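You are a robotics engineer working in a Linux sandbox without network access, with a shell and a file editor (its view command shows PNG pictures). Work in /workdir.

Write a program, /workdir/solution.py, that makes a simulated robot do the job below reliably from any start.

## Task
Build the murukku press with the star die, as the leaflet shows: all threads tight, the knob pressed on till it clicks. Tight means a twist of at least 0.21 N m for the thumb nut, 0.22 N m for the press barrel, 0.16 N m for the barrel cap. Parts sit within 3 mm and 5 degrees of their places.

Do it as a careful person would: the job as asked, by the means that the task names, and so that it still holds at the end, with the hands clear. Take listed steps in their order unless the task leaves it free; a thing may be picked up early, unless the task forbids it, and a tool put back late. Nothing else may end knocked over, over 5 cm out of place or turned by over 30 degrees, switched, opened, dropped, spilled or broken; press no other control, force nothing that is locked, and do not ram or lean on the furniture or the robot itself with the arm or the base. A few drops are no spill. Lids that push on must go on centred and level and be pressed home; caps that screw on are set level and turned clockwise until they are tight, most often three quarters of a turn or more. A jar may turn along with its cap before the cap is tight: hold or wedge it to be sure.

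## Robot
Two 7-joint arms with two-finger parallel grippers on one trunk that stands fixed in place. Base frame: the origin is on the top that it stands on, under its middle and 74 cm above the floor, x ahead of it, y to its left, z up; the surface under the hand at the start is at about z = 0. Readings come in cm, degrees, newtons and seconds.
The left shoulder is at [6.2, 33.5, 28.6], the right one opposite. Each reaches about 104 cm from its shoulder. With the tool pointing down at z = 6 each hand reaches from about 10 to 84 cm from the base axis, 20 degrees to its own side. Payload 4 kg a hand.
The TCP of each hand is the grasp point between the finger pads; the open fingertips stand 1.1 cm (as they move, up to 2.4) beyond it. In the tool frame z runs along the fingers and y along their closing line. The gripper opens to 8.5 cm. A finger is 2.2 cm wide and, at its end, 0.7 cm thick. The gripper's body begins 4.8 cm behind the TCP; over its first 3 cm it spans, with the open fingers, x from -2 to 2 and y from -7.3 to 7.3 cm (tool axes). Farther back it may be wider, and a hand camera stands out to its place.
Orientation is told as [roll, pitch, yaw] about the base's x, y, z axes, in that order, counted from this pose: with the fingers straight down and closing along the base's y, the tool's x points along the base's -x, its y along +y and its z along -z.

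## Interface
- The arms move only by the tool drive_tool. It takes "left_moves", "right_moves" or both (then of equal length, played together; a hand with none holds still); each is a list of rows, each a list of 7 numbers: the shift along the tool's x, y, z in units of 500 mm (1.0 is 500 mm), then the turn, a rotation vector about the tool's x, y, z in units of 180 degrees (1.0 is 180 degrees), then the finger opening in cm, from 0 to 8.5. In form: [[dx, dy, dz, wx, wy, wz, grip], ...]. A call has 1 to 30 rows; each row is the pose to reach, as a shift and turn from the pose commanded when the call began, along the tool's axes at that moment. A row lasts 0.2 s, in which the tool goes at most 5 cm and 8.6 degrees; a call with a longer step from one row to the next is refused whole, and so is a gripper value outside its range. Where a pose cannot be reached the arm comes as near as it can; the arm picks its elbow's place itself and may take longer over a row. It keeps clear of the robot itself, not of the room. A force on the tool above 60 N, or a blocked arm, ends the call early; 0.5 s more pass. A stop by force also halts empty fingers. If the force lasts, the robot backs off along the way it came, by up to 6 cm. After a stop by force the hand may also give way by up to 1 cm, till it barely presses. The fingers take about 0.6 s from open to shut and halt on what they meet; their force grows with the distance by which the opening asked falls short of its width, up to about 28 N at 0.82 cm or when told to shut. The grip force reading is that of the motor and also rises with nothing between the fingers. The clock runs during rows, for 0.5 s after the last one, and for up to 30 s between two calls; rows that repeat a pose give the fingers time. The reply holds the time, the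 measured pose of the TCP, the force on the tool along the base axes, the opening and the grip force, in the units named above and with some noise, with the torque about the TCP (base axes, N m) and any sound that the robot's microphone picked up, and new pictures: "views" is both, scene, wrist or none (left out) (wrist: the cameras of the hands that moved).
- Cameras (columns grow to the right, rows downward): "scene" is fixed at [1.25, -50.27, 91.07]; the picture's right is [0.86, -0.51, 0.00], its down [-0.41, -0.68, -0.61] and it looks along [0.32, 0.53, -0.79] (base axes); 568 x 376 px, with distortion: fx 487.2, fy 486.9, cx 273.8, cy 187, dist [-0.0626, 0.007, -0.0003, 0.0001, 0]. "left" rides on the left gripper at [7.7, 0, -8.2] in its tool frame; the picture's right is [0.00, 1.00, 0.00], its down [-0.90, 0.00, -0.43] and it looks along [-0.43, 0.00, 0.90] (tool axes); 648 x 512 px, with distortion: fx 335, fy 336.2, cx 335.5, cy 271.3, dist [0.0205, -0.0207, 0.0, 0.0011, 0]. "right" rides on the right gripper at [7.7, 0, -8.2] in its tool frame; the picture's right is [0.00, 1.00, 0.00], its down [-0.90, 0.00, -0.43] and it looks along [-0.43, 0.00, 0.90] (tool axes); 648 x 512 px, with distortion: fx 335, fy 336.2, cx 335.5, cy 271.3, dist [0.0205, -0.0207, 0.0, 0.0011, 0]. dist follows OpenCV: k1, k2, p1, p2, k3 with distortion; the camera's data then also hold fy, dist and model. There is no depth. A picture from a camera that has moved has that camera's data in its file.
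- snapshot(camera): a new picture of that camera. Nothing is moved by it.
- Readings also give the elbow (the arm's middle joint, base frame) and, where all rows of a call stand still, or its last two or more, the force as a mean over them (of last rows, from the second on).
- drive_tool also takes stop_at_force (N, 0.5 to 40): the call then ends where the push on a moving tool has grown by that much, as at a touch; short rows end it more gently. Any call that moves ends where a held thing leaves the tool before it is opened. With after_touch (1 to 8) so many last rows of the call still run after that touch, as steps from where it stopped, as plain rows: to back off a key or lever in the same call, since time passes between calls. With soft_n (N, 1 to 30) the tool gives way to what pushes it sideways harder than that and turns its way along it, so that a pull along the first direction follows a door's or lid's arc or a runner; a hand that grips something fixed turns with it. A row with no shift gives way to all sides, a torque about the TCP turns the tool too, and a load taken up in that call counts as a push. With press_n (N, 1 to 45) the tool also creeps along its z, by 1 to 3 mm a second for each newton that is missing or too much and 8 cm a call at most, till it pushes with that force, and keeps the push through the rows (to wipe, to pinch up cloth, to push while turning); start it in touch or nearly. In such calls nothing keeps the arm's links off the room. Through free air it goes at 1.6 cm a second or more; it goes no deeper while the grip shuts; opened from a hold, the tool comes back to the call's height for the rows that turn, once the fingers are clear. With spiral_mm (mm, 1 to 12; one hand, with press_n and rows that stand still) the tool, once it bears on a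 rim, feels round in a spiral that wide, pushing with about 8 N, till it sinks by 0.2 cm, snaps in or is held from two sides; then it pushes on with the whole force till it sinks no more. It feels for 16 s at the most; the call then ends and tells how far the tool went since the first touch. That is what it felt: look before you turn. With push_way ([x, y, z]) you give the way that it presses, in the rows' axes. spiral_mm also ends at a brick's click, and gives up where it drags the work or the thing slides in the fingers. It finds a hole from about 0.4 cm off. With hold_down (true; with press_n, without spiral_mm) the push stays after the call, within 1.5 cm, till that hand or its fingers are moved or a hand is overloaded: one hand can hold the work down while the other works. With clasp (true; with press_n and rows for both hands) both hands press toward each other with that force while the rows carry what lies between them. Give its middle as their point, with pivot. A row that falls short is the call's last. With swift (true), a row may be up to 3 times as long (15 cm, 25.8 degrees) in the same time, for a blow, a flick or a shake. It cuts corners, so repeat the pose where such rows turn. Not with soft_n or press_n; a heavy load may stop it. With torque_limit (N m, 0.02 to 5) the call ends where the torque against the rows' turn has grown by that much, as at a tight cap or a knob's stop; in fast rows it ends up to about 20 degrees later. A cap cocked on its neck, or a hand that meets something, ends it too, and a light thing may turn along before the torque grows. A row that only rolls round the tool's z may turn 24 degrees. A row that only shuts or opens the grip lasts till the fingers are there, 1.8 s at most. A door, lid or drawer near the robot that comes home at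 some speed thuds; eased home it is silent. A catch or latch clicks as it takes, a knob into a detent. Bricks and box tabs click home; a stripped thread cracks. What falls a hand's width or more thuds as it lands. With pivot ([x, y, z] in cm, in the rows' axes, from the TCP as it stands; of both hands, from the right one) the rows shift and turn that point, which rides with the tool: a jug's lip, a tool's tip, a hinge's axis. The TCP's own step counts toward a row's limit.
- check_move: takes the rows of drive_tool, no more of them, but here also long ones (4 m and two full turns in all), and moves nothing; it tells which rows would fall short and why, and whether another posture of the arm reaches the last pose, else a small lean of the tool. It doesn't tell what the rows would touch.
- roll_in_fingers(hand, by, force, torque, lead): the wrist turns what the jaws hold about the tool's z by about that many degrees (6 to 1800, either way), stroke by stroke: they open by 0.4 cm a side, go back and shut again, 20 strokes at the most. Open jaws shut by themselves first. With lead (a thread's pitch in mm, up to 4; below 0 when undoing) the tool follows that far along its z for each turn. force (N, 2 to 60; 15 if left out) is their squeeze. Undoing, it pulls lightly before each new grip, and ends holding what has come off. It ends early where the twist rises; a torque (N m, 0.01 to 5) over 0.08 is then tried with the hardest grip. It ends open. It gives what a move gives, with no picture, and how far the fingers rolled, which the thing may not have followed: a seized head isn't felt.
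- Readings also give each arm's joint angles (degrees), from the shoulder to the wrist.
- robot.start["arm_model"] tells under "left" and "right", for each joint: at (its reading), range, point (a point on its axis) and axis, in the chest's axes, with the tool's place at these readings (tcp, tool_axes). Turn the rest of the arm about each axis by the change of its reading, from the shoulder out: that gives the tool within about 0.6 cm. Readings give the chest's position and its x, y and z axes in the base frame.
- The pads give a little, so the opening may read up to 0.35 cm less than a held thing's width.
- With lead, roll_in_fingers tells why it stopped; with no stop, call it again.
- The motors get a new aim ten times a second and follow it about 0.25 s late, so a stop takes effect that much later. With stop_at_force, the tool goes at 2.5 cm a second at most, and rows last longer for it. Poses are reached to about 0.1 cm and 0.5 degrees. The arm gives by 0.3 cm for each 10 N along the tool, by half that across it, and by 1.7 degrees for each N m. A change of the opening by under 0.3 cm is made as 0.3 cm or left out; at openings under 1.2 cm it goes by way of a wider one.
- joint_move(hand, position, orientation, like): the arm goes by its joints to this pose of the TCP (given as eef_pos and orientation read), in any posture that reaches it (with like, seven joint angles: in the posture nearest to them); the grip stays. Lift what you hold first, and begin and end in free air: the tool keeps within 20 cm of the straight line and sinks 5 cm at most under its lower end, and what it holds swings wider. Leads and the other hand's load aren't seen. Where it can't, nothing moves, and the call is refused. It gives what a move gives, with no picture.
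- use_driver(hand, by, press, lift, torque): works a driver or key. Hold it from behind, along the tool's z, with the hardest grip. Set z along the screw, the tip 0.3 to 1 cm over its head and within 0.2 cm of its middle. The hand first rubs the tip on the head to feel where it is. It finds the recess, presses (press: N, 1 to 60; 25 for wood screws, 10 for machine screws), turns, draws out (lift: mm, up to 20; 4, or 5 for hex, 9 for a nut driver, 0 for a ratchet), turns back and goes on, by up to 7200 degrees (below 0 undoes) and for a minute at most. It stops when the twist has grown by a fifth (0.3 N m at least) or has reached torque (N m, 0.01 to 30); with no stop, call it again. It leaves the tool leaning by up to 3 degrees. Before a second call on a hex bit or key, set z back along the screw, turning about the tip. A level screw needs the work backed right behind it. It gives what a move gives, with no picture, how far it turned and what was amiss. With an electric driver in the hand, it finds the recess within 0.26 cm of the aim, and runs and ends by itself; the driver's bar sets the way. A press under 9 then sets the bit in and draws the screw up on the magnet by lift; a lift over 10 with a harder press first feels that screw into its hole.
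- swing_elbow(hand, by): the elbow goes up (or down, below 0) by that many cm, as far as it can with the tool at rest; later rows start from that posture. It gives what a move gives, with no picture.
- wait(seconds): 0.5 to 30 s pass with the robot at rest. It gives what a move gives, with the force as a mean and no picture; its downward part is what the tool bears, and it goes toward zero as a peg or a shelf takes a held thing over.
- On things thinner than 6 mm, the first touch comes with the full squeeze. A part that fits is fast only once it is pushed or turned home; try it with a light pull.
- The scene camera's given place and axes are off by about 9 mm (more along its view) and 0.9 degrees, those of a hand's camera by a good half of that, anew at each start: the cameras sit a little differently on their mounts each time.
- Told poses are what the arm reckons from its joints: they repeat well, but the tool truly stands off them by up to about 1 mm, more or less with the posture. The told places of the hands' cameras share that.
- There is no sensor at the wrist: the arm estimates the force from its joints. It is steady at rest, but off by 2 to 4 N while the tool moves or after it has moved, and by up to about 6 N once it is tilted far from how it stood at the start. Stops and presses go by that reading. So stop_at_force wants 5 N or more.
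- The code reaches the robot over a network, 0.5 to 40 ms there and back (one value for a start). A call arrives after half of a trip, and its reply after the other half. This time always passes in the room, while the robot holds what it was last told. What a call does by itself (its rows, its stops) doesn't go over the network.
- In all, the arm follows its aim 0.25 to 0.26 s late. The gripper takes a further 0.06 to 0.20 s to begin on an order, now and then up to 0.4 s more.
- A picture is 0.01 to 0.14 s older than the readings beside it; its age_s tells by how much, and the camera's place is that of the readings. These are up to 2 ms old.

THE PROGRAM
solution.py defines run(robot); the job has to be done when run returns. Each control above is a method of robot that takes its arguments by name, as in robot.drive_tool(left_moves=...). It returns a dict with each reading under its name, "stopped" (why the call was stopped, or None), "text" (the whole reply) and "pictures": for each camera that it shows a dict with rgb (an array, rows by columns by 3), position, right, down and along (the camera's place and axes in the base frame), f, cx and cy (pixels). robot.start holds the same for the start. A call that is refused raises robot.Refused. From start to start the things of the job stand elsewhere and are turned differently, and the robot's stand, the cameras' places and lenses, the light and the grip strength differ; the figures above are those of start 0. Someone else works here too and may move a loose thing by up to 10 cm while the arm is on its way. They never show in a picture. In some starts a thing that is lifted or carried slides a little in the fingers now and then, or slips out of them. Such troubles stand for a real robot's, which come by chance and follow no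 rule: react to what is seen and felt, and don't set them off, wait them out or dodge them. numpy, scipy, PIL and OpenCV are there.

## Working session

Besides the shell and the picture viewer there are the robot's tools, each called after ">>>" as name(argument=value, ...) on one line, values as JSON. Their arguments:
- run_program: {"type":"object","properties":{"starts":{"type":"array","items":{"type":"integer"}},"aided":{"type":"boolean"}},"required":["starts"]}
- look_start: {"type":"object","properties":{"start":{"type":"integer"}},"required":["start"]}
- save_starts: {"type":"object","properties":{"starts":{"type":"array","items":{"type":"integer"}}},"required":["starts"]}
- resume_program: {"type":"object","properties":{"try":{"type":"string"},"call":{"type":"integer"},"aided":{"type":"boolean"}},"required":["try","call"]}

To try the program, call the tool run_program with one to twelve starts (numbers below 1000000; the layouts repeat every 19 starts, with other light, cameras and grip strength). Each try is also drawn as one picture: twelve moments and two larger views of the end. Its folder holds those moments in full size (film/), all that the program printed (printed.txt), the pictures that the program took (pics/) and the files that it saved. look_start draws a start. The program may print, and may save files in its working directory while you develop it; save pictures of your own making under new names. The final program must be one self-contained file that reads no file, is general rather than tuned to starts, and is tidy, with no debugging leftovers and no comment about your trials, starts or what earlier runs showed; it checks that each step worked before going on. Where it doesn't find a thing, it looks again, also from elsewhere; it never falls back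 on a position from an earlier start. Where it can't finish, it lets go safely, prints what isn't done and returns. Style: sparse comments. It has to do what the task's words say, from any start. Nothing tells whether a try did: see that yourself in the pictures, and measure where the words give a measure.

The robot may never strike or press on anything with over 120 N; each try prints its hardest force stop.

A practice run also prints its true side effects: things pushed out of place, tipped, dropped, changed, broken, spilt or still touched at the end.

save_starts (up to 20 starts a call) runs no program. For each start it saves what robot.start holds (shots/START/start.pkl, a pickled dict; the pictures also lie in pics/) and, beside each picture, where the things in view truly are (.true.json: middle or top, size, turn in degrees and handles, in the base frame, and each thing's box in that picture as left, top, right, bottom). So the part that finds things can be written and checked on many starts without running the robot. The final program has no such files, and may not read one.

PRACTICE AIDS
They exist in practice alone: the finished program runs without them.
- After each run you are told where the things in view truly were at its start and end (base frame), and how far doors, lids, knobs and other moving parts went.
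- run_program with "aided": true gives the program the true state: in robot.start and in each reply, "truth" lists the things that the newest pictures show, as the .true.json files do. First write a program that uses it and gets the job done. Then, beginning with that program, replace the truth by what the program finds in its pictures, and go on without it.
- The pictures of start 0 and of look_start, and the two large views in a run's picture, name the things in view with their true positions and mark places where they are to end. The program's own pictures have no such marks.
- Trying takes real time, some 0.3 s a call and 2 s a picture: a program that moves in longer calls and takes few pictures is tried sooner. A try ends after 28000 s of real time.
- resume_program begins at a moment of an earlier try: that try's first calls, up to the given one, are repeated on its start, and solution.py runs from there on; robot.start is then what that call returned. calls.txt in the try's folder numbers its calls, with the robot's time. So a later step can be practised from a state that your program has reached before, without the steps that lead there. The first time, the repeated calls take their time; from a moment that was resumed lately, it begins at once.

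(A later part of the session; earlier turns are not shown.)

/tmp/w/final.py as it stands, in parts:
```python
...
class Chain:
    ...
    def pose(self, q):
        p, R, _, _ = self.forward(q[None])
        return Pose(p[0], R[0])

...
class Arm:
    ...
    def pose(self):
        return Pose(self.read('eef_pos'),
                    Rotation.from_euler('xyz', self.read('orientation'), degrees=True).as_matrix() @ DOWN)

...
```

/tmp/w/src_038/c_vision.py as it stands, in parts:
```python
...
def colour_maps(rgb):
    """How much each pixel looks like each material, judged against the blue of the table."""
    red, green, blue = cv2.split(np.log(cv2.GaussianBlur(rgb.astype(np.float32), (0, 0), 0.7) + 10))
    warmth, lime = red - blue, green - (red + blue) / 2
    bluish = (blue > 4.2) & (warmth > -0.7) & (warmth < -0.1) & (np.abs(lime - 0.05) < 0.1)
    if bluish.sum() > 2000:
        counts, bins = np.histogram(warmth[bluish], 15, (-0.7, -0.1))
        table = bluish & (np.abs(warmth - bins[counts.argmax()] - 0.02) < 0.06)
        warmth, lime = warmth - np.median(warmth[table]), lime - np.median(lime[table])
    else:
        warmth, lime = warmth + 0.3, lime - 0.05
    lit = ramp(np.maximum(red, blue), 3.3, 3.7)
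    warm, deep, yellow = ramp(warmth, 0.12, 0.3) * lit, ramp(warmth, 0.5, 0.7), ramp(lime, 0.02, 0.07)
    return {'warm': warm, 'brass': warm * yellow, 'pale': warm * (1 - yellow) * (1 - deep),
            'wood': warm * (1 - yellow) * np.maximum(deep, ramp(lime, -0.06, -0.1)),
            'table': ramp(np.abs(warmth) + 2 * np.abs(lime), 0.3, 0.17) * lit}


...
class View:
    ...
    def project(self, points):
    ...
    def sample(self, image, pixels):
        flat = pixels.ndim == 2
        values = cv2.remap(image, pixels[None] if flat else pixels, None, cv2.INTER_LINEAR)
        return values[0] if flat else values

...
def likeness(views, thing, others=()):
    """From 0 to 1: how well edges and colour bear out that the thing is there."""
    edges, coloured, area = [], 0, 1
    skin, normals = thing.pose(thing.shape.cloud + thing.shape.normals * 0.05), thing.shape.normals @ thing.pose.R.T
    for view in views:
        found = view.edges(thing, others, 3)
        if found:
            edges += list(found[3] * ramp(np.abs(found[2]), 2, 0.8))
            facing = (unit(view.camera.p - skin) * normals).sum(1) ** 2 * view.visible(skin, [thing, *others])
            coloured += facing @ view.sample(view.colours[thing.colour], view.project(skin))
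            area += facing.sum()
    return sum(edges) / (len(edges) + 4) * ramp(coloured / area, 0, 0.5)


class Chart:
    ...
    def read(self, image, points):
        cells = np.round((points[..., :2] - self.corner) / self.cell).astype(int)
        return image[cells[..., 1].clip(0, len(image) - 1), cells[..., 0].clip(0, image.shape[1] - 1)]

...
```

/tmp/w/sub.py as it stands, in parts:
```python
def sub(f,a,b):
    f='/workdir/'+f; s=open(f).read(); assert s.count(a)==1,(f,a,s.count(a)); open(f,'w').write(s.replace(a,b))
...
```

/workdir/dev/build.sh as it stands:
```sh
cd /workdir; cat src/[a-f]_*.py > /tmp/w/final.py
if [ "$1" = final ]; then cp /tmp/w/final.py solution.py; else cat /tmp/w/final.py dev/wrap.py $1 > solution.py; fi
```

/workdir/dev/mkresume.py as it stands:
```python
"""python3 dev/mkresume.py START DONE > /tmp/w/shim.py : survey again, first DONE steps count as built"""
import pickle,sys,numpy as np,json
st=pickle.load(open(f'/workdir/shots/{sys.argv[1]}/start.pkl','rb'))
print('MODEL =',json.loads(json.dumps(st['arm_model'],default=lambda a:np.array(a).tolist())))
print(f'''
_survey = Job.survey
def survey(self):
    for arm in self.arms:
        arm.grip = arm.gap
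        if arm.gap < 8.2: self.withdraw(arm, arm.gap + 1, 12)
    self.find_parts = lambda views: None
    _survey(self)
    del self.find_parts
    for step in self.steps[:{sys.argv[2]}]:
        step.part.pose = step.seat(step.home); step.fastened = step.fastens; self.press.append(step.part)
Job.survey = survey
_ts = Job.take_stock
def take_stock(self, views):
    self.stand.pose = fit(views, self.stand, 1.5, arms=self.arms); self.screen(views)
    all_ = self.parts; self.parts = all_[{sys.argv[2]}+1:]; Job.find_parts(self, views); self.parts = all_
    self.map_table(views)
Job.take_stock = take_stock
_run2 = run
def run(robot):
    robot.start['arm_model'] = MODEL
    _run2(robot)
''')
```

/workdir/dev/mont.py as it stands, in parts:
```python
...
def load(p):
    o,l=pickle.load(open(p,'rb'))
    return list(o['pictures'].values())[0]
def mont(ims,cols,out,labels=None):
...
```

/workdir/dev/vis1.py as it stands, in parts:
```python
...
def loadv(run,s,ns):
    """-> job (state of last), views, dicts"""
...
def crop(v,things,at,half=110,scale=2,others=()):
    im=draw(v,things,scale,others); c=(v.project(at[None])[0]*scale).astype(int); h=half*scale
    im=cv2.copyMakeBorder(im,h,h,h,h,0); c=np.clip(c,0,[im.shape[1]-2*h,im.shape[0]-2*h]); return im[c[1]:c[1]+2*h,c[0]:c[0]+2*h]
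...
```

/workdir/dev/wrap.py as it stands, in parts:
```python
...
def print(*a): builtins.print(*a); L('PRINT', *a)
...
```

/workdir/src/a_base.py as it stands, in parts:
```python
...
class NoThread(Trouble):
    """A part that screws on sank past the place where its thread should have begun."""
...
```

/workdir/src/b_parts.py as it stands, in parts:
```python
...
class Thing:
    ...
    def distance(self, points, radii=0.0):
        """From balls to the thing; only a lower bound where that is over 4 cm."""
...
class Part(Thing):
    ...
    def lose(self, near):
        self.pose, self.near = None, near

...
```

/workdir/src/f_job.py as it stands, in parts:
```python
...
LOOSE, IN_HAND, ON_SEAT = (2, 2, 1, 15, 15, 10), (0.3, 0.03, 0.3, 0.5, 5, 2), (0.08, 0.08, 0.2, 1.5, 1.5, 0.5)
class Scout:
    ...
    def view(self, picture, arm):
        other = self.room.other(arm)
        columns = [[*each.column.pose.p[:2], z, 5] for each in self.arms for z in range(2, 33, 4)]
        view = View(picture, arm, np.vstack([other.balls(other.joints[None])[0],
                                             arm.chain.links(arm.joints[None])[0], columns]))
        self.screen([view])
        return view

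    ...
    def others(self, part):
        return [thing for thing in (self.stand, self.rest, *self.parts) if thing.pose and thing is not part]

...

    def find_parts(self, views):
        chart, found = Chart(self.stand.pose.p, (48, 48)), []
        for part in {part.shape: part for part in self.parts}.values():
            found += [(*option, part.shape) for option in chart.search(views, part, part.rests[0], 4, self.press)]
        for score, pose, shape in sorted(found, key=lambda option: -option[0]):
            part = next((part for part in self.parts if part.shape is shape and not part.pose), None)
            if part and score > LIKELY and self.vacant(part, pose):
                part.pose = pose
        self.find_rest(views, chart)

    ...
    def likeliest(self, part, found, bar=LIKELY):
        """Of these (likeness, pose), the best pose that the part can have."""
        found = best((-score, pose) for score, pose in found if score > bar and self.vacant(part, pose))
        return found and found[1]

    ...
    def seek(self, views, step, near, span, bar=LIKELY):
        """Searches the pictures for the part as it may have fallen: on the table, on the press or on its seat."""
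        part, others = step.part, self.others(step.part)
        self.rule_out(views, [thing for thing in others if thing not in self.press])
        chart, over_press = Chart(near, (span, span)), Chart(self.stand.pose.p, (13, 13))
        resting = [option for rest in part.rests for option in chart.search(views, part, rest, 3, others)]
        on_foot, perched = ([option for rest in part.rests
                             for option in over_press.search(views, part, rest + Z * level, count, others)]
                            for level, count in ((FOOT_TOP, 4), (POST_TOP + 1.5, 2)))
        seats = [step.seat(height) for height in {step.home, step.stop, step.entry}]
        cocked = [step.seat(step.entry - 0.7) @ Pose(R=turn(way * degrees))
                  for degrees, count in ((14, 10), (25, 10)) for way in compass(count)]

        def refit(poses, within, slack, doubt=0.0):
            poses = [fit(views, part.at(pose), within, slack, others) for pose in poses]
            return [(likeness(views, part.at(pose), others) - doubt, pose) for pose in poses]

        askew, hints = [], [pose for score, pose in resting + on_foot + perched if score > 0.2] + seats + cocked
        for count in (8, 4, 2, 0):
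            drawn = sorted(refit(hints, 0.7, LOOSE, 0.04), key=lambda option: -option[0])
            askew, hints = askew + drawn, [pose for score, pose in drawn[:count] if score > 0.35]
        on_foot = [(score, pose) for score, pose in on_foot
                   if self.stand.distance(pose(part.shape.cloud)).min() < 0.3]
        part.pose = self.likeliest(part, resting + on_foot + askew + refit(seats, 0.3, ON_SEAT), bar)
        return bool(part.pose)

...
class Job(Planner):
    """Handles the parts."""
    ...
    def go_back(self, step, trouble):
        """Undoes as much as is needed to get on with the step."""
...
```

View /workdir/my/a.jpg

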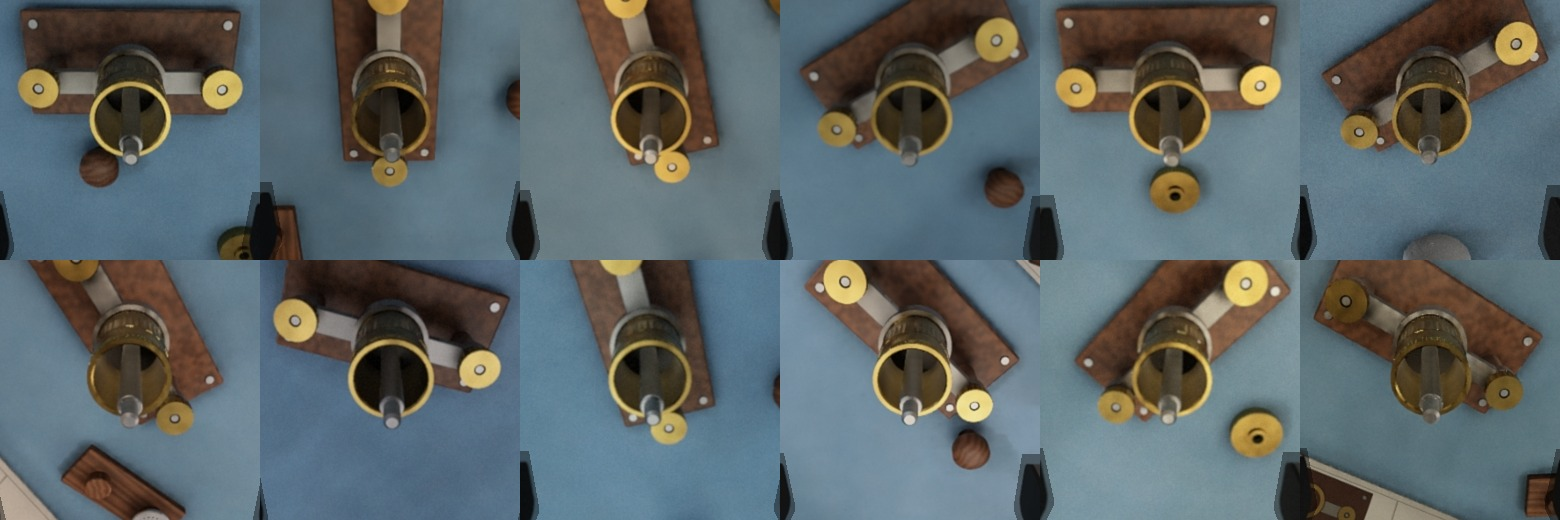

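```bash
cd /workdir; cat > /tmp/w/ed.py <<'EOF'
exec(open('/workdir/dev/sub.py').read())
V='src/c_vision.py'
sub(V, '''            coloured += facing @ view.sample(view.colours[thing.colour], view.project(skin))
            area += facing.sum()
''', '''            pixels = view.project(skin)
            coloured += facing @ view.sample(view.colours[thing.colour], pixels)
            area += facing @ np.maximum(view.sample(view.colours['lit'], pixels), 0.3)
''')
sub(V, "return {'warm': warm, 'brass'", "return {'lit': lit, 'warm': warm, 'brass'")
EOF
python3 /tmp/w/ed.py; export OMP_NUM_THREADS=1 OPENBLAS_NUM_THREADS=1
cat > /tmp/w/t4.py <<'EOF'
exec(open('/workdir/dev/vis1.py').read())
j,vs,ds=loadv(21,57,[45,46,47]); st=j.steps[3]; p=st.part; near=np.mean([v.tool(Z*27) for v in vs],0)
r=j.seek(vs,st,near,25); print(r, r and (p.middle, p.pose.tilt, likeness(vs,p,j.others(p))), [(x.name,x.pose and x.middle) for x in j.parts])
mont([crop(v,[p],p.middle if r else near,100,2,j.others(p)) for v in vs],3,'/workdir/my/a.jpg')
EOF
SRC=/tmp/w/src_038 python3 /tmp/w/t4.py;  python3 /tmp/w/t4.py; cat dev/ev_all.py | head -40
```

```text
True (array([ 50.8 , -15.47,   4.71]), np.float64(97.01995440977835), np.float64(0.6732100267328471)) [('yoke', array([38.97, -9.9 ,  7.25])), ('thumb nut', array([ 38.97, -16.95,   8.1 ])), ('thumb nut', array([38.99, -2.95,  8.1 ])), ('star die', array([ 50.8 , -15.47,   4.71])), ('barrel', array([ 53.41, -14.72,   2.43])), ('plunger', array([ 58.6 , -43.16,   6.1 ])), ('cap', array([ 29.67, -15.04,   1.08])), ('knob', array([ 41.43, -38.14,   1.99]))]
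True (array([ 50.8 , -15.47,   4.71]), np.float64(97.01995440977835), np.float64(0.6732100267328471)) [('yoke', array([38.97, -9.9 ,  7.25])), ('thumb nut', array([ 38.97, -16.95,   8.1 ])), ('thumb nut', array([38.99, -2.95,  8.1 ])), ('star die', array([ 50.8 , -15.47,   4.71])), ('barrel', array([ 53.41, -14.72,   2.43])), ('plunger', array([ 58.6 , -43.16,   6.1 ])), ('cap', array([ 29.67, -15.04,   1.08])), ('knob', array([ 41.43, -38.14,   1.99]))]
"""replays check_hold / still_there on all logged looks: [SRC=dir] python3 dev/ev_all.py out.pkl runs.."""
exec(open('/workdir/dev/vis1.py').read())
import re
from multiprocessing import Pool
cases=[]
for f in sorted(sum([glob.glob(f'/workdir/runs/{r}_start*/log.txt') for r in sys.argv[2:]],[])):
    for l in open(f):
        m=re.match(r'look (\d+) (lower|hand_over|put_down|fetch|pick)',l)
        if m: cases.append((int(f[14:17]),int(f[23:-8]),int(m[1]),m[2]))
def one(c):
    run,s,n,who=c; j,vs,ds=loadv(run,s,n); v=vs[0]; arm=v.arm; k=ds[0]['step']; p=j.parts[k]
    tr=[(np.array(t['centre']),t['tilt']) for t in ds[0]['truth'] or [] if NAMES.get(t['name'])==(1 if k==2 else k)]
    if not tr: return None
    if who in('fetch','pick'):
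        j.still_there(v,p,0.8); pose=p.pose; sc=likeness([v],p,j.others(p)) if pose else 0
    else:
        sc=j.check_hold(arm,v); pose=v.tool@arm.hold
    if not pose: return c,p.name,None,0,0
    m=pose(p.shape.middle); t,tilt=min(tr,key=lambda t:np.linalg.norm(t[0]-m))
    return c,p.name,(m-t)@v.tool.R,min(abs(pose.tilt-tilt),abs(180-pose.tilt-tilt)),sc
with Pool(2) as P: R=[r for r in P.map(one,cases,4) if r]
pickle.dump(R,open(sys.argv[1],'wb'))
for key in sorted({(r[1],r[0][3]) for r in R}):
    g=[r for r in R if (r[1],r[0][3])==key]; ok=[r for r in g if r[2] is not None]; E=np.array([r[2] for r in ok]); sc=np.array([r[4] for r in ok])
    print(f'{key[0]:10}{key[1]:10}{len(g):4} lost {len(g)-len(ok)} mean',E.mean(0),'sd',E.std(0),'max',np.abs(E).max(0),f'tilt {np.mean([r[3] for r in ok]):.1f}/{np.max([r[3] for r in ok]):.1f} score {sc.mean():.2f} min {sc.min():.2f}')
```

View /workdir/my/a.jpg

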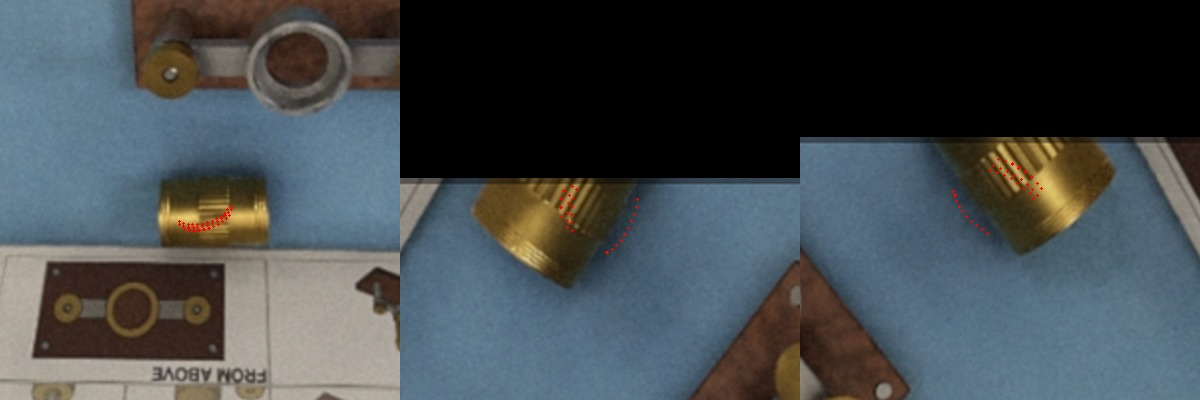

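```bash
cd /workdir; cat > /tmp/w/ed.py <<'EOF'
exec(open('/workdir/dev/sub.py').read())
F='src/f_job.py'
sub(F, '''        on_foot = [(score, pose) for score, pose in on_foot
                   if self.stand.distance(pose(part.shape.cloud)).min() < 0.3]
        part.pose = self.likeliest(part, resting + on_foot + askew + refit(seats, 0.3, ON_SEAT), bar)
''', '''        borne = [(score, pose) for score, pose in on_foot + askew if self.supported(part, pose)]
        part.pose = self.likeliest(part, resting + borne + refit(seats, 0.3, ON_SEAT), bar)
''')
sub(F, '''    def find_parts(self, views):
''', '''    def supported(self, part, pose):
        cloud = pose(part.shape.cloud)
        gaps = [thing.distance(cloud).min() for thing in (*self.press, self.rest) if thing.pose]
        return min(cloud[:, 2].min(), *gaps) < 0.5

    def find_parts(self, views):
''')
EOF
python3 /tmp/w/ed.py; export OMP_NUM_THREADS=1 OPENBLAS_NUM_THREADS=1; python3 /tmp/w/t4.py | cut -c1-150
(python3 dev/ev_seek.py 017 021 024 028 033 | cut -c1-200;  SRC=/tmp/w/src_038 python3 dev/ev_all.py /tmp/w/o1.pkl 033; python3 dev/ev_all.py /tmp/w/o2.pkl 033; python3 dev/ev_survey2.py 028 033) > /tmp/w/ev.txt 2>&1 &
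sleep 5; cat dev/ev_survey2.py
```

```text
True (array([53.89,  8.49,  3.46]), np.float64(89.99998297247377), np.float64(0.5544379438974087)) [('yoke', array([38.97, -9.9 ,  7.25])), ('thumb nu
exec(open('/workdir/dev/vis1.py').read())
from multiprocessing import Pool
def one(f):
    run,s=int(f[14:17]),int(f[23:-8])
    L=[l.split() for l in open(f).read().split('\nsurvey')[0].split('\n') if l.startswith('look')]
    j,vs,ds=loadv(run,s,[int(l[1]) for l in L])
    for t in (j.stand,j.leaflet,j.rest,*j.parts): t.pose=None
    for a in j.arms: a.eye=np.zeros(6)
    first=[v for v,l in zip(vs,L) if l[2]=='sweep']
    for v in vs: v.mask(MAST)
    a=j.find_stand(first); s0=likeness(first,j.stand); b=j.find_leaflet(first); s1=likeness(first,j.leaflet); j.take_stock(vs)
    T=[t for d in ds for t in d['truth']]; out=[]; sc=[]; er=[]
    for k,p in enumerate(j.parts+[j.rest]):
        tr=[np.array(t['centre']) for t in T if NAMES.get(t['name'],8 if t['name']=='die rest' else -1)==(1 if k==2 else k)]
        e=p.pose and min([apart(c,p.middle) for c in tr],default=9)
        if p.pose: sc.append(likeness(vs,p)); er.append(e)
        if e is None or e>.5: out.append((p.name,e))
    lf=next(np.array(t['centre']) for t in T if 'leaf' in t['name'])
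    return f'{s}:{s0:.2f}/{s1:.2f}/L{apart(lf,j.leaflet.pose(X*19.3/2/np.cos(np.radians(61))*.97)):.1f}/{min(sc):.2f}/{max(er):.2f}'+(f' {a} {b} {out}' if out or not(a and b) else '')
with Pool(2) as P: print('  '.join(P.map(one,sorted(sum([glob.glob(f'/workdir/runs/{r}_start*/log.txt') for r in sys.argv[1:]],[])),1)))
```

>>> save_starts(starts=[115])

```text
shots/115: start.pkl, pics/000_scene.true.json, pics/000_right.true.json, pics/000_left.true.json
```

```bash
cd /workdir; python3 dev/mkresume.py 115 5 > /tmp/w/shim.py; cat >> /tmp/w/shim.py <<'EOF'
_v = Job.visit
def visit(self, arm, goal): return _v(self, arm, goal + Z * 11 if goal.p[2] < 22 else goal)
Job.visit = visit
_s3 = Job.survey
def survey(self):
    _s3(self); p = self.parts[5]; p.lose(self.stand.pose.p); self.press.append(p)
    self.go_back(self.steps[6], NoThread())
Job.survey = survey
EOF
bash dev/build.sh /tmp/w/shim.py; sleep 570; cat /tmp/w/ev.txt
```

```text
55 cases
21 57 32 star die True err 0.2 0.82 truth [(array([54. ,  9.8,  3.6]), 90)] old False None None None [('', [-1.2, 0.3, -0.0])] 13s
21 57 41 star die True err 0.2 0.86 truth [(array([54. ,  9.8,  3.6]), 90)] old True [ 29.82 -14.31   2.02] 12 0.66 [('', [-1.2, 0.3, -0.0])] 11s
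21 57 45 star die True err 1.3 0.55 truth [(array([54. ,  9.8,  3.6]), 90)] old False None None None [('', [-0.8, 0.2, -0.0])] 15s
21 65 42 plunger True err 0.2 0.56 truth [(array([33.4, 14.1,  1.3]), 99)] old True [33.58 14.29  1.28] 99 0.56 [('cap', [0.5, 0.5, -0.0])] 12s
28 86 21 thumb nut False err None 0 truth [(array([ 34. , -22. ,   8.1]), 0)] old False None None None [] 9s
33 95 37 star die True err 0.8 0.71 truth [(array([ 39.3, -10.1,   8. ]), 25)] old True [ 39.18 -10.01   8.81] 8 0.71 [] 16s
33 95 42 star die True err 0.8 0.71 truth [(array([ 39.3, -10.2,   8. ]), 26)] old True [ 39.21 -10.04   8.79] 8 0.71 [] 15s
barrel    fetch       12 lost 0 mean [ 0.02  0.   -0.02] sd [0.04 0.05 0.01] max [0.13 0.09 0.04] tilt 0.0/0.0 score 0.82 min 0.75
barrel    hand_over   16 lost 0 mean [0.   0.01 0.04] sd [0.08 0.07 0.1 ] max [0.17 0.16 0.24] tilt 0.3/1.3 score 0.82 min 0.59
barrel    lower       16 lost 0 mean [-0.01  0.   -0.01] sd [0.04 0.06 0.06] max [0.07 0.14 0.11] tilt 0.4/2.1 score 0.83 min 0.58
barrel    pick        12 lost 0 mean [ 0.02  0.   -0.01] sd [0.05 0.05 0.02] max [0.16 0.11 0.05] tilt 0.0/0.0 score 0.82 min 0.79
cap       fetch       17 lost 0 mean [-0.02  0.    0.02] sd [0.05 0.05 0.01] max [0.09 0.14 0.03] tilt 0.0/0.0 score 0.85 min 0.76
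cap       lower       16 lost 0 mean [-0.03 -0.01 -0.01] sd [0.04 0.05 0.04] max [0.09 0.12 0.1 ] tilt 0.3/0.6 score 0.82 min 0.73
cap       pick        16 lost 0 mean [-0.04  0.01  0.01] sd [0.06 0.06 0.01] max [0.11 0.14 0.02] tilt 0.0/0.0 score 0.82 min 0.72
cap       put_down     5 lost 0 mean [-0.05 -0.02 -0.01] sd [0.04 0.05 0.05] max [0.1  0.08 0.09] tilt 0.3/0.4 score 0.83 min 0.79
knob      fetch       12 lost 0 mean [-0.01 -0.02  0.01] sd [0.05 0.04 0.01] max [0.13 0.07 0.05] tilt 0.0/0.0 score 0.91 min 0.86
knob      lower       11 lost 0 mean [-0.04 -0.03  0.01] sd [0.06 0.04 0.04] max [0.11 0.12 0.08] tilt 0.2/0.3 score 0.81 min 0.76
knob      pick        12 lost 0 mean [-0.02 -0.02  0.01] sd [0.04 0.04 0.01] max [0.1  0.07 0.05] tilt 0.0/0.0 score 0.84 min 0.64
knob      put_down     1 lost 0 mean [-0.07 -0.05  0.1 ] sd [0. 0. 0.] max [0.07 0.05 0.1 ] tilt 0.7/0.7 score 0.82 min 0.82
plunger   fetch       16 lost 0 mean [-0.01 -0.01 -0.  ] sd [0.06 0.06 0.  ] max [0.1  0.11 0.01] tilt 0.0/0.0 score 0.87 min 0.83
plunger   lower       16 lost 0 mean [-0.02 -0.01 -0.01] sd [0.07 0.04 0.06] max [0.17 0.09 0.12] tilt 0.3/0.7 score 0.88 min 0.83
plunger   pick        16 lost 0 mean [-0.01 -0.01  0.  ] sd [0.07 0.05 0.01] max [0.13 0.1  0.01] tilt 0.0/0.0 score 0.89 min 0.86
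plunger   put_down     5 lost 0 mean [-0.05 -0.    0.05] sd [0.08 0.02 0.05] max [0.18 0.03 0.12] tilt 0.2/0.5 score 0.90 min 0.89
star die  fetch       16 lost 0 mean [ 0.06  0.03 -0.33] sd [0.2  0.16 0.67] max [0.58 0.55 2.09] tilt 4.1/24.9 score 0.72 min 0.52
star die  lower       11 lost 0 mean [ 0.04  0.02 -0.03] sd [0.04 0.05 0.04] max [0.11 0.13 0.1 ] tilt 0.7/1.4 score 0.85 min 0.82
star die  pick        16 lost 2 mean [ 0.11  0.06 -0.2 ] sd [0.26 0.21 0.6 ] max [0.86 0.73 2.06] tilt 2.9/24.9 score 0.71 min 0.43
thumb nut fetch       29 lost 0 mean [-0.01  0.   -0.01] sd [0.05 0.07 0.05] max [0.13 0.16 0.24] tilt 0.2/5.6 score 0.87 min 0.82
thumb nut hand_over    1 lost 0 mean [-0.02  0.01 -0.03] sd [0. 0. 0.] max [0.02 0.01 0.03] tilt 0.2/0.2 score 0.74 min 0.74
thumb nut lower       24 lost 0 mean [-0.04 -0.    0.02] sd [0.06 0.05 0.04] max [0.13 0.14 0.13] tilt 0.4/1.1 score 0.89 min 0.78
thumb nut pick        29 lost 0 mean [-0.02  0.01 -0.01] sd [0.07 0.07 0.05] max [0.19 0.18 0.24] tilt 0.2/5.6 score 0.88 min 0.58
thumb nut put_down     1 lost 0 mean [-0.13  0.    0.1 ] sd [0. 0. 0.] max [0.13 0.   0.1 ] tilt 3.7/3.7 score 0.87 min 0.87
yoke      fetch       13 lost 0 mean [ 0.03 -0.01  0.04] sd [0.05 0.06 0.02] max [0.12 0.11 0.08] tilt 0.0/0.0 score 0.79 min 0.76
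yoke      lower       12 lost 0 mean [ 0.01  0.02 -0.03] sd [0.05 0.06 0.05] max [0.1  0.11 0.09] tilt 0.3/0.4 score 0.82 min 0.76
yoke      pick        13 lost 0 mean [ 0.02 -0.02  0.03] sd [0.05 0.06 0.03] max [0.12 0.12 0.1 ] tilt 0.0/0.0 score 0.79 min 0.74
yoke      put_down     1 lost 0 mean [ 0.02  0.05 -0.  ] sd [0. 0. 0.] max [0.02 0.05 0.  ] tilt 0.0/0.0 score 0.85 min 0.85
barrel    fetch       12 lost 0 mean [ 0.02  0.   -0.02] sd [0.04 0.05 0.01] max [0.13 0.09 0.04] tilt 0.0/0.0 score 0.82 min 0.75
barrel    hand_over   16 lost 0 mean [0.01 0.01 0.02] sd [0.08 0.06 0.1 ] max [0.17 0.16 0.24] tilt 0.3/1.3 score 0.82 min 0.59
barrel    lower       16 lost 0 mean [-0.01  0.   -0.01] sd [0.04 0.06 0.06] max [0.07 0.14 0.11] tilt 0.4/2.1 score 0.83 min 0.58
barrel    pick        12 lost 0 mean [ 0.02  0.   -0.01] sd [0.05 0.05 0.02] max [0.16 0.11 0.05] tilt 0.0/0.0 score 0.82 min 0.79
cap       fetch       17 lost 0 mean [-0.02  0.    0.02] sd [0.05 0.05 0.01] max [0.09 0.14 0.03] tilt 0.0/0.0 score 0.85 min 0.76
cap       lower       16 lost 0 mean [-0.03 -0.01 -0.01] sd [0.04 0.05 0.04] max [0.09 0.12 0.1 ] tilt 0.3/0.6 score 0.82 min 0.73
cap       pick        16 lost 0 mean [-0.04  0.01  0.01] sd [0.06 0.06 0.01] max [0.11 0.14 0.02] tilt 0.0/0.0 score 0.82 min 0.72
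cap       put_down     5 lost 0 mean [-0.05 -0.02 -0.01] sd [0.04 0.05 0.05] max [0.1  0.08 0.09] tilt 0.3/0.4 score 0.83 min 0.79
knob      fetch       12 lost 0 mean [-0.01 -0.02  0.01] sd [0.05 0.04 0.01] max [0.13 0.07 0.05] tilt 0.0/0.0 score 0.91 min 0.86
knob      lower       11 lost 0 mean [-0.04 -0.03  0.01] sd [0.06 0.04 0.04] max [0.11 0.12 0.08] tilt 0.2/0.3 score 0.81 min 0.77
knob      pick        12 lost 0 mean [-0.02 -0.02  0.01] sd [0.04 0.04 0.01] max [0.1  0.07 0.05] tilt 0.0/0.0 score 0.86 min 0.70
knob      put_down     1 lost 0 mean [-0.07 -0.05  0.1 ] sd [0. 0. 0.] max [0.07 0.05 0.1 ] tilt 0.7/0.7 score 0.82 min 0.82
plunger   fetch       16 lost 0 mean [-0.01 -0.01 -0.  ] sd [0.06 0.06 0.  ] max [0.1  0.11 0.01] tilt 0.0/0.0 score 0.87 min 0.83
plunger   lower       16 lost 0 mean [-0.02 -0.01 -0.01] sd [0.07 0.04 0.06] max [0.17 0.09 0.12] tilt 0.3/0.7 score 0.88 min 0.83
plunger   pick        16 lost 0 mean [-0.01 -0.01  0.  ] sd [0.07 0.05 0.01] max [0.13 0.1  0.01] tilt 0.0/0.0 score 0.89 min 0.86
plunger   put_down     5 lost 0 mean [-0.05 -0.    0.05] sd [0.08 0.02 0.05] max [0.18 0.03 0.12] tilt 0.2/0.5 score 0.90 min 0.89
star die  fetch       16 lost 0 mean [ 0.06  0.03 -0.33] sd [0.2  0.16 0.67] max [0.58 0.55 2.09] tilt 4.1/24.9 score 0.72 min 0.52
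star die  lower       11 lost 0 mean [ 0.04  0.02 -0.03] sd [0.04 0.05 0.04] max [0.11 0.13 0.1 ] tilt 0.7/1.4 score 0.85 min 0.82
star die  pick        16 lost 2 mean [ 0.11  0.06 -0.2 ] sd [0.26 0.21 0.6 ] max [0.86 0.73 2.06] tilt 2.9/24.9 score 0.71 min 0.43
thumb nut fetch       29 lost 0 mean [-0.01  0.   -0.01] sd [0.05 0.07 0.05] max [0.13 0.16 0.24] tilt 0.2/5.6 score 0.87 min 0.82
thumb nut hand_over    1 lost 0 mean [-0.02  0.01 -0.03] sd [0. 0. 0.] max [0.02 0.01 0.03] tilt 0.2/0.2 score 0.74 min 0.74
thumb nut lower       24 lost 0 mean [-0.04 -0.    0.02] sd [0.06 0.05 0.04] max [0.13 0.14 0.13] tilt 0.4/1.1 score 0.89 min 0.78
thumb nut pick        29 lost 0 mean [-0.02  0.01 -0.01] sd [0.07 0.07 0.05] max [0.19 0.18 0.24] tilt 0.2/5.6 score 0.88 min 0.58
thumb nut put_down     1 lost 0 mean [-0.13  0.    0.1 ] sd [0. 0. 0.] max [0.13 0.   0.1 ] tilt 3.7/3.7 score 0.87 min 0.87
yoke      fetch       13 lost 0 mean [ 0.03 -0.01  0.04] sd [0.05 0.06 0.02] max [0.12 0.11 0.08] tilt 0.0/0.0 score 0.79 min 0.76
yoke      lower       12 lost 0 mean [ 0.01  0.02 -0.03] sd [0.05 0.06 0.05] max [0.1  0.11 0.09] tilt 0.3/0.4 score 0.82 min 0.76
yoke      pick        13 lost 0 mean [ 0.02 -0.02  0.03] sd [0.05 0.06 0.03] max [0.12 0.12 0.1 ] tilt 0.0/0.0 score 0.79 min 0.74
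yoke      put_down     1 lost 0 mean [ 0.02  0.05 -0.  ] sd [0. 0. 0.] max [0.02 0.05 0.  ] tilt 0.0/0.0 score 0.85 min 0.85
```

>>> resume_program(try="038_start115", call=360, aided=true)

```text
start 115: the program ran to its end; ended at 1888 s after 211 calls; force stops 0; side effects: none; picture: runs/040_start115/film.png
truly, at the start (base frame, cm): press yoke middle [18.7, 40.5, 1.1], turned -62.0 degrees; star die middle [41.9, 34.2, 2.9], turned -71.0 degrees; plunger middle [25.6, -7.6, 6.1], turned -121.0 degrees; thumb nut middle [19.1, 19.7, 0.8], turned -56.0 degrees; thumb nut middle [39.6, 24.9, 0.8], turned 108.0 degrees; press barrel middle [39.0, 14.7, 2.4], turned 140.0 degrees; barrel cap middle [44.3, -0.6, 1.1], turned 52.0 degrees; plunger knob middle [16.7, 3.3, 2.0], turned 117.0 degrees; noodle die middle [39.3, 41.7, 2.9], turned -71.0 degrees; die rest middle [40.6, 38.0, 1.3], turned -71.0 degrees; dough basin middle [45.0, 70.0, 4.1], turned -90.0 degrees; press leaflet middle [60.0, 28.1, 13.3], turned -90.0 degrees; murukku tray middle [45.0, -30.0, 1.1], turned -2.0 degrees
truly, at the end (base frame, cm): press yoke middle [29.0, 20.0, 7.3], turned -90.0 degrees; plunger middle [29.0, 20.0, 13.7], turned -148.0 degrees; thumb nut middle [29.0, 13.0, 8.1], turned 90.0 degrees; thumb nut middle [29.0, 27.0, 8.1], turned 106.0 degrees; press barrel middle [29.0, 20.0, 11.3], turned 145.0 degrees; barrel cap middle [29.0, 20.0, 15.2], turned 144.0 degrees; plunger knob middle [29.0, 20.0, 20.4], turned 147.0 degrees
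The press is built.
```

```bash
cd /workdir; tail -1 /tmp/w/ev.txt | cut -c1-900; awk '/===== aside/{f=1} f' runs/040_start115/log.txt | head -48 | cut -c1-190
```

```text
80:0.93/0.00/L0.3/0.73/0.18  81:0.94/0.00/L0.3/0.68/0.10  82:0.92/0.00/L0.2/0.70/0.11  83:0.93/0.00/L0.3/0.73/0.13  84:0.93/0.00/L0.3/0.71/0.10  85:0.93/0.00/L0.3/0.71/0.11  86:0.91/0.00/L0.3/0.74/0.12 True True [('thumb nut', None)]  87:0.90/0.00/L0.2/0.71/0.06  88:0.92/0.00/L0.2/0.69/0.14  89:0.92/0.00/L0.4/0.67/0.15  90:0.94/0.00/L0.9/0.69/0.15  91:0.92/0.00/L0.4/0.71/0.10  100:0.95/0.00/L0.3/0.69/0.14  101:0.93/0.00/L0.2/0.71/0.09  102:0.92/0.00/L0.3/0.75/0.18  103:0.93/0.00/L0.3/0.71/0.14  92:0.93/0.00/L0.3/0.70/0.09  93:0.92/0.00/L0.3/0.70/0.11  94:0.91/0.00/L0.4/0.66/0.15  95:0.93/0.00/L0.3/0.70/0.12  96:0.91/0.00/L0.2/0.63/0.08  97:0.90/0.00/L0.2/0.67/0.08  98:0.95/0.00/L0.2/0.68/0.17  99:0.93/0.00/L0.2/0.69/0.13
===== aside plunger
  t1259.8 r1106 r joint  [28.98 19.97 33.31] [  0.    0.  -45.2] F [-1.5  0.5 -0.2] g 8.51 [66 39 -1 46  0 95 68]  
look 13 peer [([39.0, 20.0, 6.1], 0)]
  t1266.2 r1111 r joint  [29.01 19.95 33.3 ] [  -0.2    0.  -134.7] F [-1.8 -0.3 -0.4] g 8.51 [ 66  39   0  46   0  95 -21]  
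look 14 peer [([39.0, 20.0, 6.1], 0)]
  t1272.6 r1116 r joint  [29.03 19.95 33.32] [ -0.2   0.  135.3] F [-0.1  0.1 -0.3] g 8.51 [  67   39    2   46   -1   95 -111]  
look 15 peer [([39.0, 20.0, 6.1], 0)]
seek True [38.93 19.97  6.1 ] 0 0.85
  t1286.8 r1136 r joint  [38.83 19.96 24.19] [ -0.2   0.  135.3] F [-1.2  0.3 -1.2] g 8.51 [  59   47    2   47   -1   86 -102]  
look 16 peer [([39.0, 20.0, 6.1], 0)]
still_there True [38.95 20.07  6.1 ] 0 0.82
===== barrel
  t1296.7 r1145 r joint  [28.92 19.95 24.16] [  0.2   0.  -90.1] F [-0.6 -0.2  0. ] g 8.51 [66 40 -2 61  1 79 23]  
  t1298.2 r1146 r joint  [28.91 19.97 15.97] [  0.2   0.  -90.1] F [-0.9 -0.1 -1. ] g 8.51 [66 43 -2 70  2 67 22]  
look 17 reach_seat [([29.0, 20.0, 11.3], 180)]
  t1300.0 r1148 r drive  [28.91 19.98 16.  ] [  0.2   0.  -90.1] F [-0.9 -0.2 -1.1] g 8.51 [66 43 -2 70  2 67 22]  
  t1301.8 r1149 r drive {'stop_at_force': 14} [28.86 19.94 13.07] [  0.2   0.  -90.1] F [-1.8  1.   0.6] g 8.51 [66 45 -2 72  2 63 22]  
  t1302.5 r1150 r drive  [28.86 19.94 13.09] [  0.2   0.  -90.1] F [-2.   1.   0.4] g 8.51 [66 45 -2 72  2 63 22]  
  t1303.2 r1150 r drive {'stop_at_force': 14} [28.86 19.94 13.1 ] [  0.2   0.  -90.1] F [-1.9  0.9  0.5] g 8.51 [66 45 -2 72  2 63 22]  
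  t1376.9 r1260 r roll_ {'by': -720, 'force': 30, 'torque': 0.99, 'lead': -2.0} [29.   20.01 13.64] [  0.5   0.  -89.7] F [-0.6  0.7 -0.5] g 7.15 [ 60  45 -12  72  10  64  17]  {'fingers rol
  t1377.7 r1261 r drive  [29.   20.02 13.64] [  0.6   0.  -89.7] F [-0.6  0.8 -0.4] g 7.15 [ 60  45 -12  72  10  64  17]  
  t1378.6 r1262 r drive {'stop_at_force': 14} [28.89 19.88 13.02] [  0.1  -0.1 -89.7] F [-1.5  1.1 -0.6] g 7.15 [ 60  46 -12  72  10  63  17]  
  t1439.9 r1344 r roll_ {'by': -720, 'force': 30, 'torque': 0.99, 'lead': -2.0} [28.92 20.03 13.75] [ 0.4  0.  69.9] F [-1.9  0.3 -3.1] g 4.73 [ 43  55 -52  70  42  73 157] it has come off i
  t1440.6 r1345 r drive  [28.92 20.02 13.73] [ 0.4  0.  69.9] F [-1.8  0.2 -3.3] g 4.73 [ 43  55 -52  70  42  73 157]  
  t1442.3 r1346 r drive {'stop_at_force': 20} [28.99 20.   16.37] [ 0.4  0.  69.9] F [-2.   0.6 -4.1] g 4.73 [ 43  53 -52  68  40  76 158]  
  t1451.6 r1362 r joint  [27.77 16.52 21.35] [ 0.4  0.  69.9] F [-0.9  0.8 -4.1] g 4.73 [ 40  46 -52  73  35  78 159]  
  t1454.9 r1365 r joint  [ 3.69  8.8  24.55] [ 8.1 43.5 22.3] F [-1.5  0.6 -4.8] g 4.73 [ 40  43 -48  88 -12  75 120]  
  t1458.3 r1369 r joint  [-7.78 11.24 37.24] [-78.9  43.1 -89.6] F [-3.5  3.2 -5.8] g 4.73 [ 40  39 -42 104 -60  73  83]  
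  t1461.5 r1372 r joint  [-1.2  21.56 43.41] [-101.6  -23.7 -129.5] F [-5.   2.5 -6.9] g 4.73 [  40   36  -36  120 -108   71   46]  
  t1464.6 r1376 r joint  [18.66 23.23 35.35] [ 16.6 -89.8  73.4] F [-3.9  2.7 -6.2] g 4.73 [  41   32  -30  136 -156   69    8]  
  t1467.5 r1378 r joint  [18.   28.21 12.12] [  2.  -89.6  87.8] F [-3.9  1.9 -6.9] g 4.73 [  44   77  -30  122 -148   87   34]  
  t1470.6 r1381 l joint  [21.9  55.85 22.19] [  35.4  -27.9 -168.2] F [-1.7  0.1  1.9] g 8.51 [-52  35  14  93  -9  98  49]  
  t1473.8 r1384 l joint  [18.13 39.35 12.  ] [ 90.1   5.2 179.5] F [-2.2 -0.2  4.4] g 8.51 [-69  69   3 111 -19  91  98]  
look 18 hand_over [([17.9, 29.8, 12.4], 92)]
hold barrel [-0.33 -0.04 -0.29] [ 0.3 -2.5  0.1] 0.49
  t1477.0 r1389 l drive  [18.2  38.11 12.61] [ 87.7   4.8 178.8] F [-2.8 -1.2  5. ] g 6.05 [-68  67   3 114 -19  88  98]  
  t1480.4 r1392 l drive {'stop_at_force': 10} [18.14 31.03 12.36] [ 87.8   4.8 178.8] F [-3.6  0.3  1.9] g 6.05 [-66  68   0 125 -23  75 100]  
  t1481.8 r1394 l drive  [18.12 31.04 12.39] [ 87.9   4.7 178.8] F [-2.4 -0.5  4.1] g 4.75 [-66  68   0 125 -23  75 100]  
  t1482.7 r1395 r drive  [18.01 28.21 12.21] [ 83.6 -90.    6.3] F [-4.3  2.3 -4. ] g 6.07 [  44   77  -30  122 -147   87   34]  
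  t1484.4 r1396 r drive  [18.05 20.22 12.21] [ 43.5 -90.   46.4] F [-5.4  2.8 -3.8] g 6.07 [  40   80  -25  134 -139   98   40]  
  t1485.6 r1397 r drive  [18.05 20.24 12.21] [ 52.  -90.   37.9] F [-5.3  2.7 -3.7] g 8.51 [  40   80  -25  134 -139   98   40]  
  t1490.8 r1403 r joint  [18.01 20.25 47.97] [173.  -89.9 -83.3] F [-3.6  2.1 -3.1] g 8.51 [  38    6  -26  131 -145   51  -21]  
  t1493.4 r1406 r joint  [30.81 13.56 55.97] [ -94.4  -52.1 -175.3] F [-4.4  2.4 -3.9] g 8.51 [  13    5  -19  116 -109   64  -16]  
  t1496.1 r1408 r joint  [41.34 -3.22 52.05] [-69.6 -21.8 166.7] F [-3.3  1.6 -3.3] g 8.51 [ -3   3  -4 102 -73  79 -10]  
  t1498.7 r1411 r joint  [ 42.7  -32.57  45.64] [-36.4  -5.  147.7] F [-2.2  2.1 -1.1] g 8.51 [-18   2  12  88 -37  93  -4]  
  t1501.2 r1413 r joint  [ 21.46 -59.84  48.  ] [  0.   -0.2 119.9] F [-2.1  0.5 -1.1] g 8.51 [-33   0  28  74   0 106   1]  
  t1503.3 r1416 l joint  [18.17 31.16 20.92] [ 87.8   4.8 178.8] F [-3.1 -1.2  0.8] g 4.75 [-67  54   0 130 -22  84  96]  
  t1507.0 r1419 l joint  [18.99 31.34 15.25] [ 36.2 -28.3 156.7] F [-3.9 -1.2 -2.4] g 4.75 [-20  28  -1 127 -11  69  41]  
```

```bash
cd /workdir; python3 - <<'EOF'
import pickle,glob
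for f in sorted(glob.glob('/workdir/runs/040_start115/v0*.pkl'))[:14]:
    d=pickle.load(open(f,'rb')); print(f[-7:-4],d['rd']['t'],d['who'],[(t['centre'],t['tilt']) for t in d['truth'] if t['name']=='plunger'])
EOF
head -12 runs/040_start115/log.txt | cut -c1-160; sed -n '350,364p' runs/040_start115/calls.txt; ls runs/040_start115/film runs/040_start115/pics | head -30; cat runs/038_start115/printed.txt | head -8
```

```text
001 1155.1 sweep [([39.0, 20.0, 6.1], 0)]
002 1161.6 sweep [([39.0, 20.0, 6.1], 0)]
003 1168.6 sweep [([39.0, 20.0, 6.1], 0)]
004 1181.4 sweep [([39.0, 20.0, 6.1], 0)]
005 1187.9 sweep [([39.0, 20.0, 6.1], 0)]
006 1194.9 sweep [([39.0, 20.0, 6.1], 0)]
007 1208.4 survey [([39.0, 20.0, 6.1], 0)]
008 1214.8 survey [([39.0, 20.0, 6.1], 0)]
009 1221.2 survey [([39.0, 20.0, 6.1], 0)]
010 1236.7 survey [([39.0, 20.0, 6.1], 0)]
011 1243.8 survey [([39.0, 20.0, 6.1], 0)]
012 1250.2 survey [([39.0, 20.0, 6.1], 0)]
013 1260.9 peer [([39.0, 20.0, 6.1], 0)]
014 1267.2 peer [([39.0, 20.0, 6.1], 0)]
  t1151.8 r1021 r joint  [46.74 -4.17 44.66] [  0.4  -0.1 -90. ] F [-1.   0.8 -0.2] g 8.51 [ 34  28  -3  43   2 108  54]  
  t1154.0 r1023 r joint  [ 37.99 -26.    45.03] [  0.1  -0.1 -90. ] F [-1.5  0.5 -1.4] g 8.51 [ 13   2   0  78   0 100  78]  
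look 1 sweep []
  t1160.6 r1027 r joint  [ 38.01 -23.99  45.01] [   0.2    0.1 -179.9] F [-0.4 -0.7 -0.4] g 8.51 [ 17   3   1  77   0 100 -15]  
look 2 sweep []
  t1167.5 r1032 r joint  [ 37.99 -16.01  44.98] [ 0.1  0.  90.2] F [-0.8  0.5 -1.3] g 8.51 [  29    7    1   72    0  100 -117]  
look 3 sweep []
  t1175.0 r1037 r joint  [ 37.96 -29.99  48.01] [ -0.2   0.1 179.7] F [-1.6 -0.1 -0.1] g 8.51 [ 10   2   5  72   0 105  -5]  
  t1177.7 r1039 l joint  [35.31 45.85 46.52] [ -0.3  -0.3 164.9] F [0.5 0.4 0.5] g 8.51 [ -8   1  17  76   0 103  39]  
  t1180.3 r1040 l joint  [38.05 25.96 44.99] [-0.3  0.  90.1] F [-0.9  0.2 -0.6] g 8.51 [ 10   2  -2  78   0 100  78]  
look 4 sweep []
  t1186.9 r1045 l joint  [38.09 23.97 44.96] [   0.    -0.1 -179.8] F [ 0.4 -0.7  1.3] g 8.51 [ 14   3  -1  77   0 100 -16]  
350 1130.0 s wait
351 1130.0 s snapshot
352 1130.8 s drive_tool
353 1135.4 s drive_tool
354 1136.9 s drive_tool
355 1141.4 s drive_tool
356 1143.5 s wait
357 1145.5 s joint_move
358 1146.4 s drive_tool
359 1148.1 s drive_tool
360 1149.4 s drive_tool
361 1151.8 s joint_move
362 1154.0 s joint_move
363 1155.1 s wait
364 1155.1 s snapshot
runs/040_start115/film:
00_0s.png
01_44s.png
02_73s.png
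03_138s.png
04_174s.png
05_342s.png
06_506s.png
07_775s.png
08_978s.png
09_1377s.png
10_1653s.png
11_1888s.png

runs/040_start115/pics:
408_right.json
408_right.png
411_right.json
411_right.png
414_right.json
414_right.png
419_left.json
419_left.png
422_left.json
422_left.png
425_left.json
425_left.png
431_left.json
431_left.png
434_left.json
thumb nut: stopped (right hand): the held thing left the tool; the commanded pose is now the measured one
cap: it meets no thread
plunger: it slipped from the fingers
plunger: it is not to be seen
plunger: it is not to be seen
plunger: it is not to be seen
barrel: the fingers cannot get round it
barrel: the fingers cannot get round it
```

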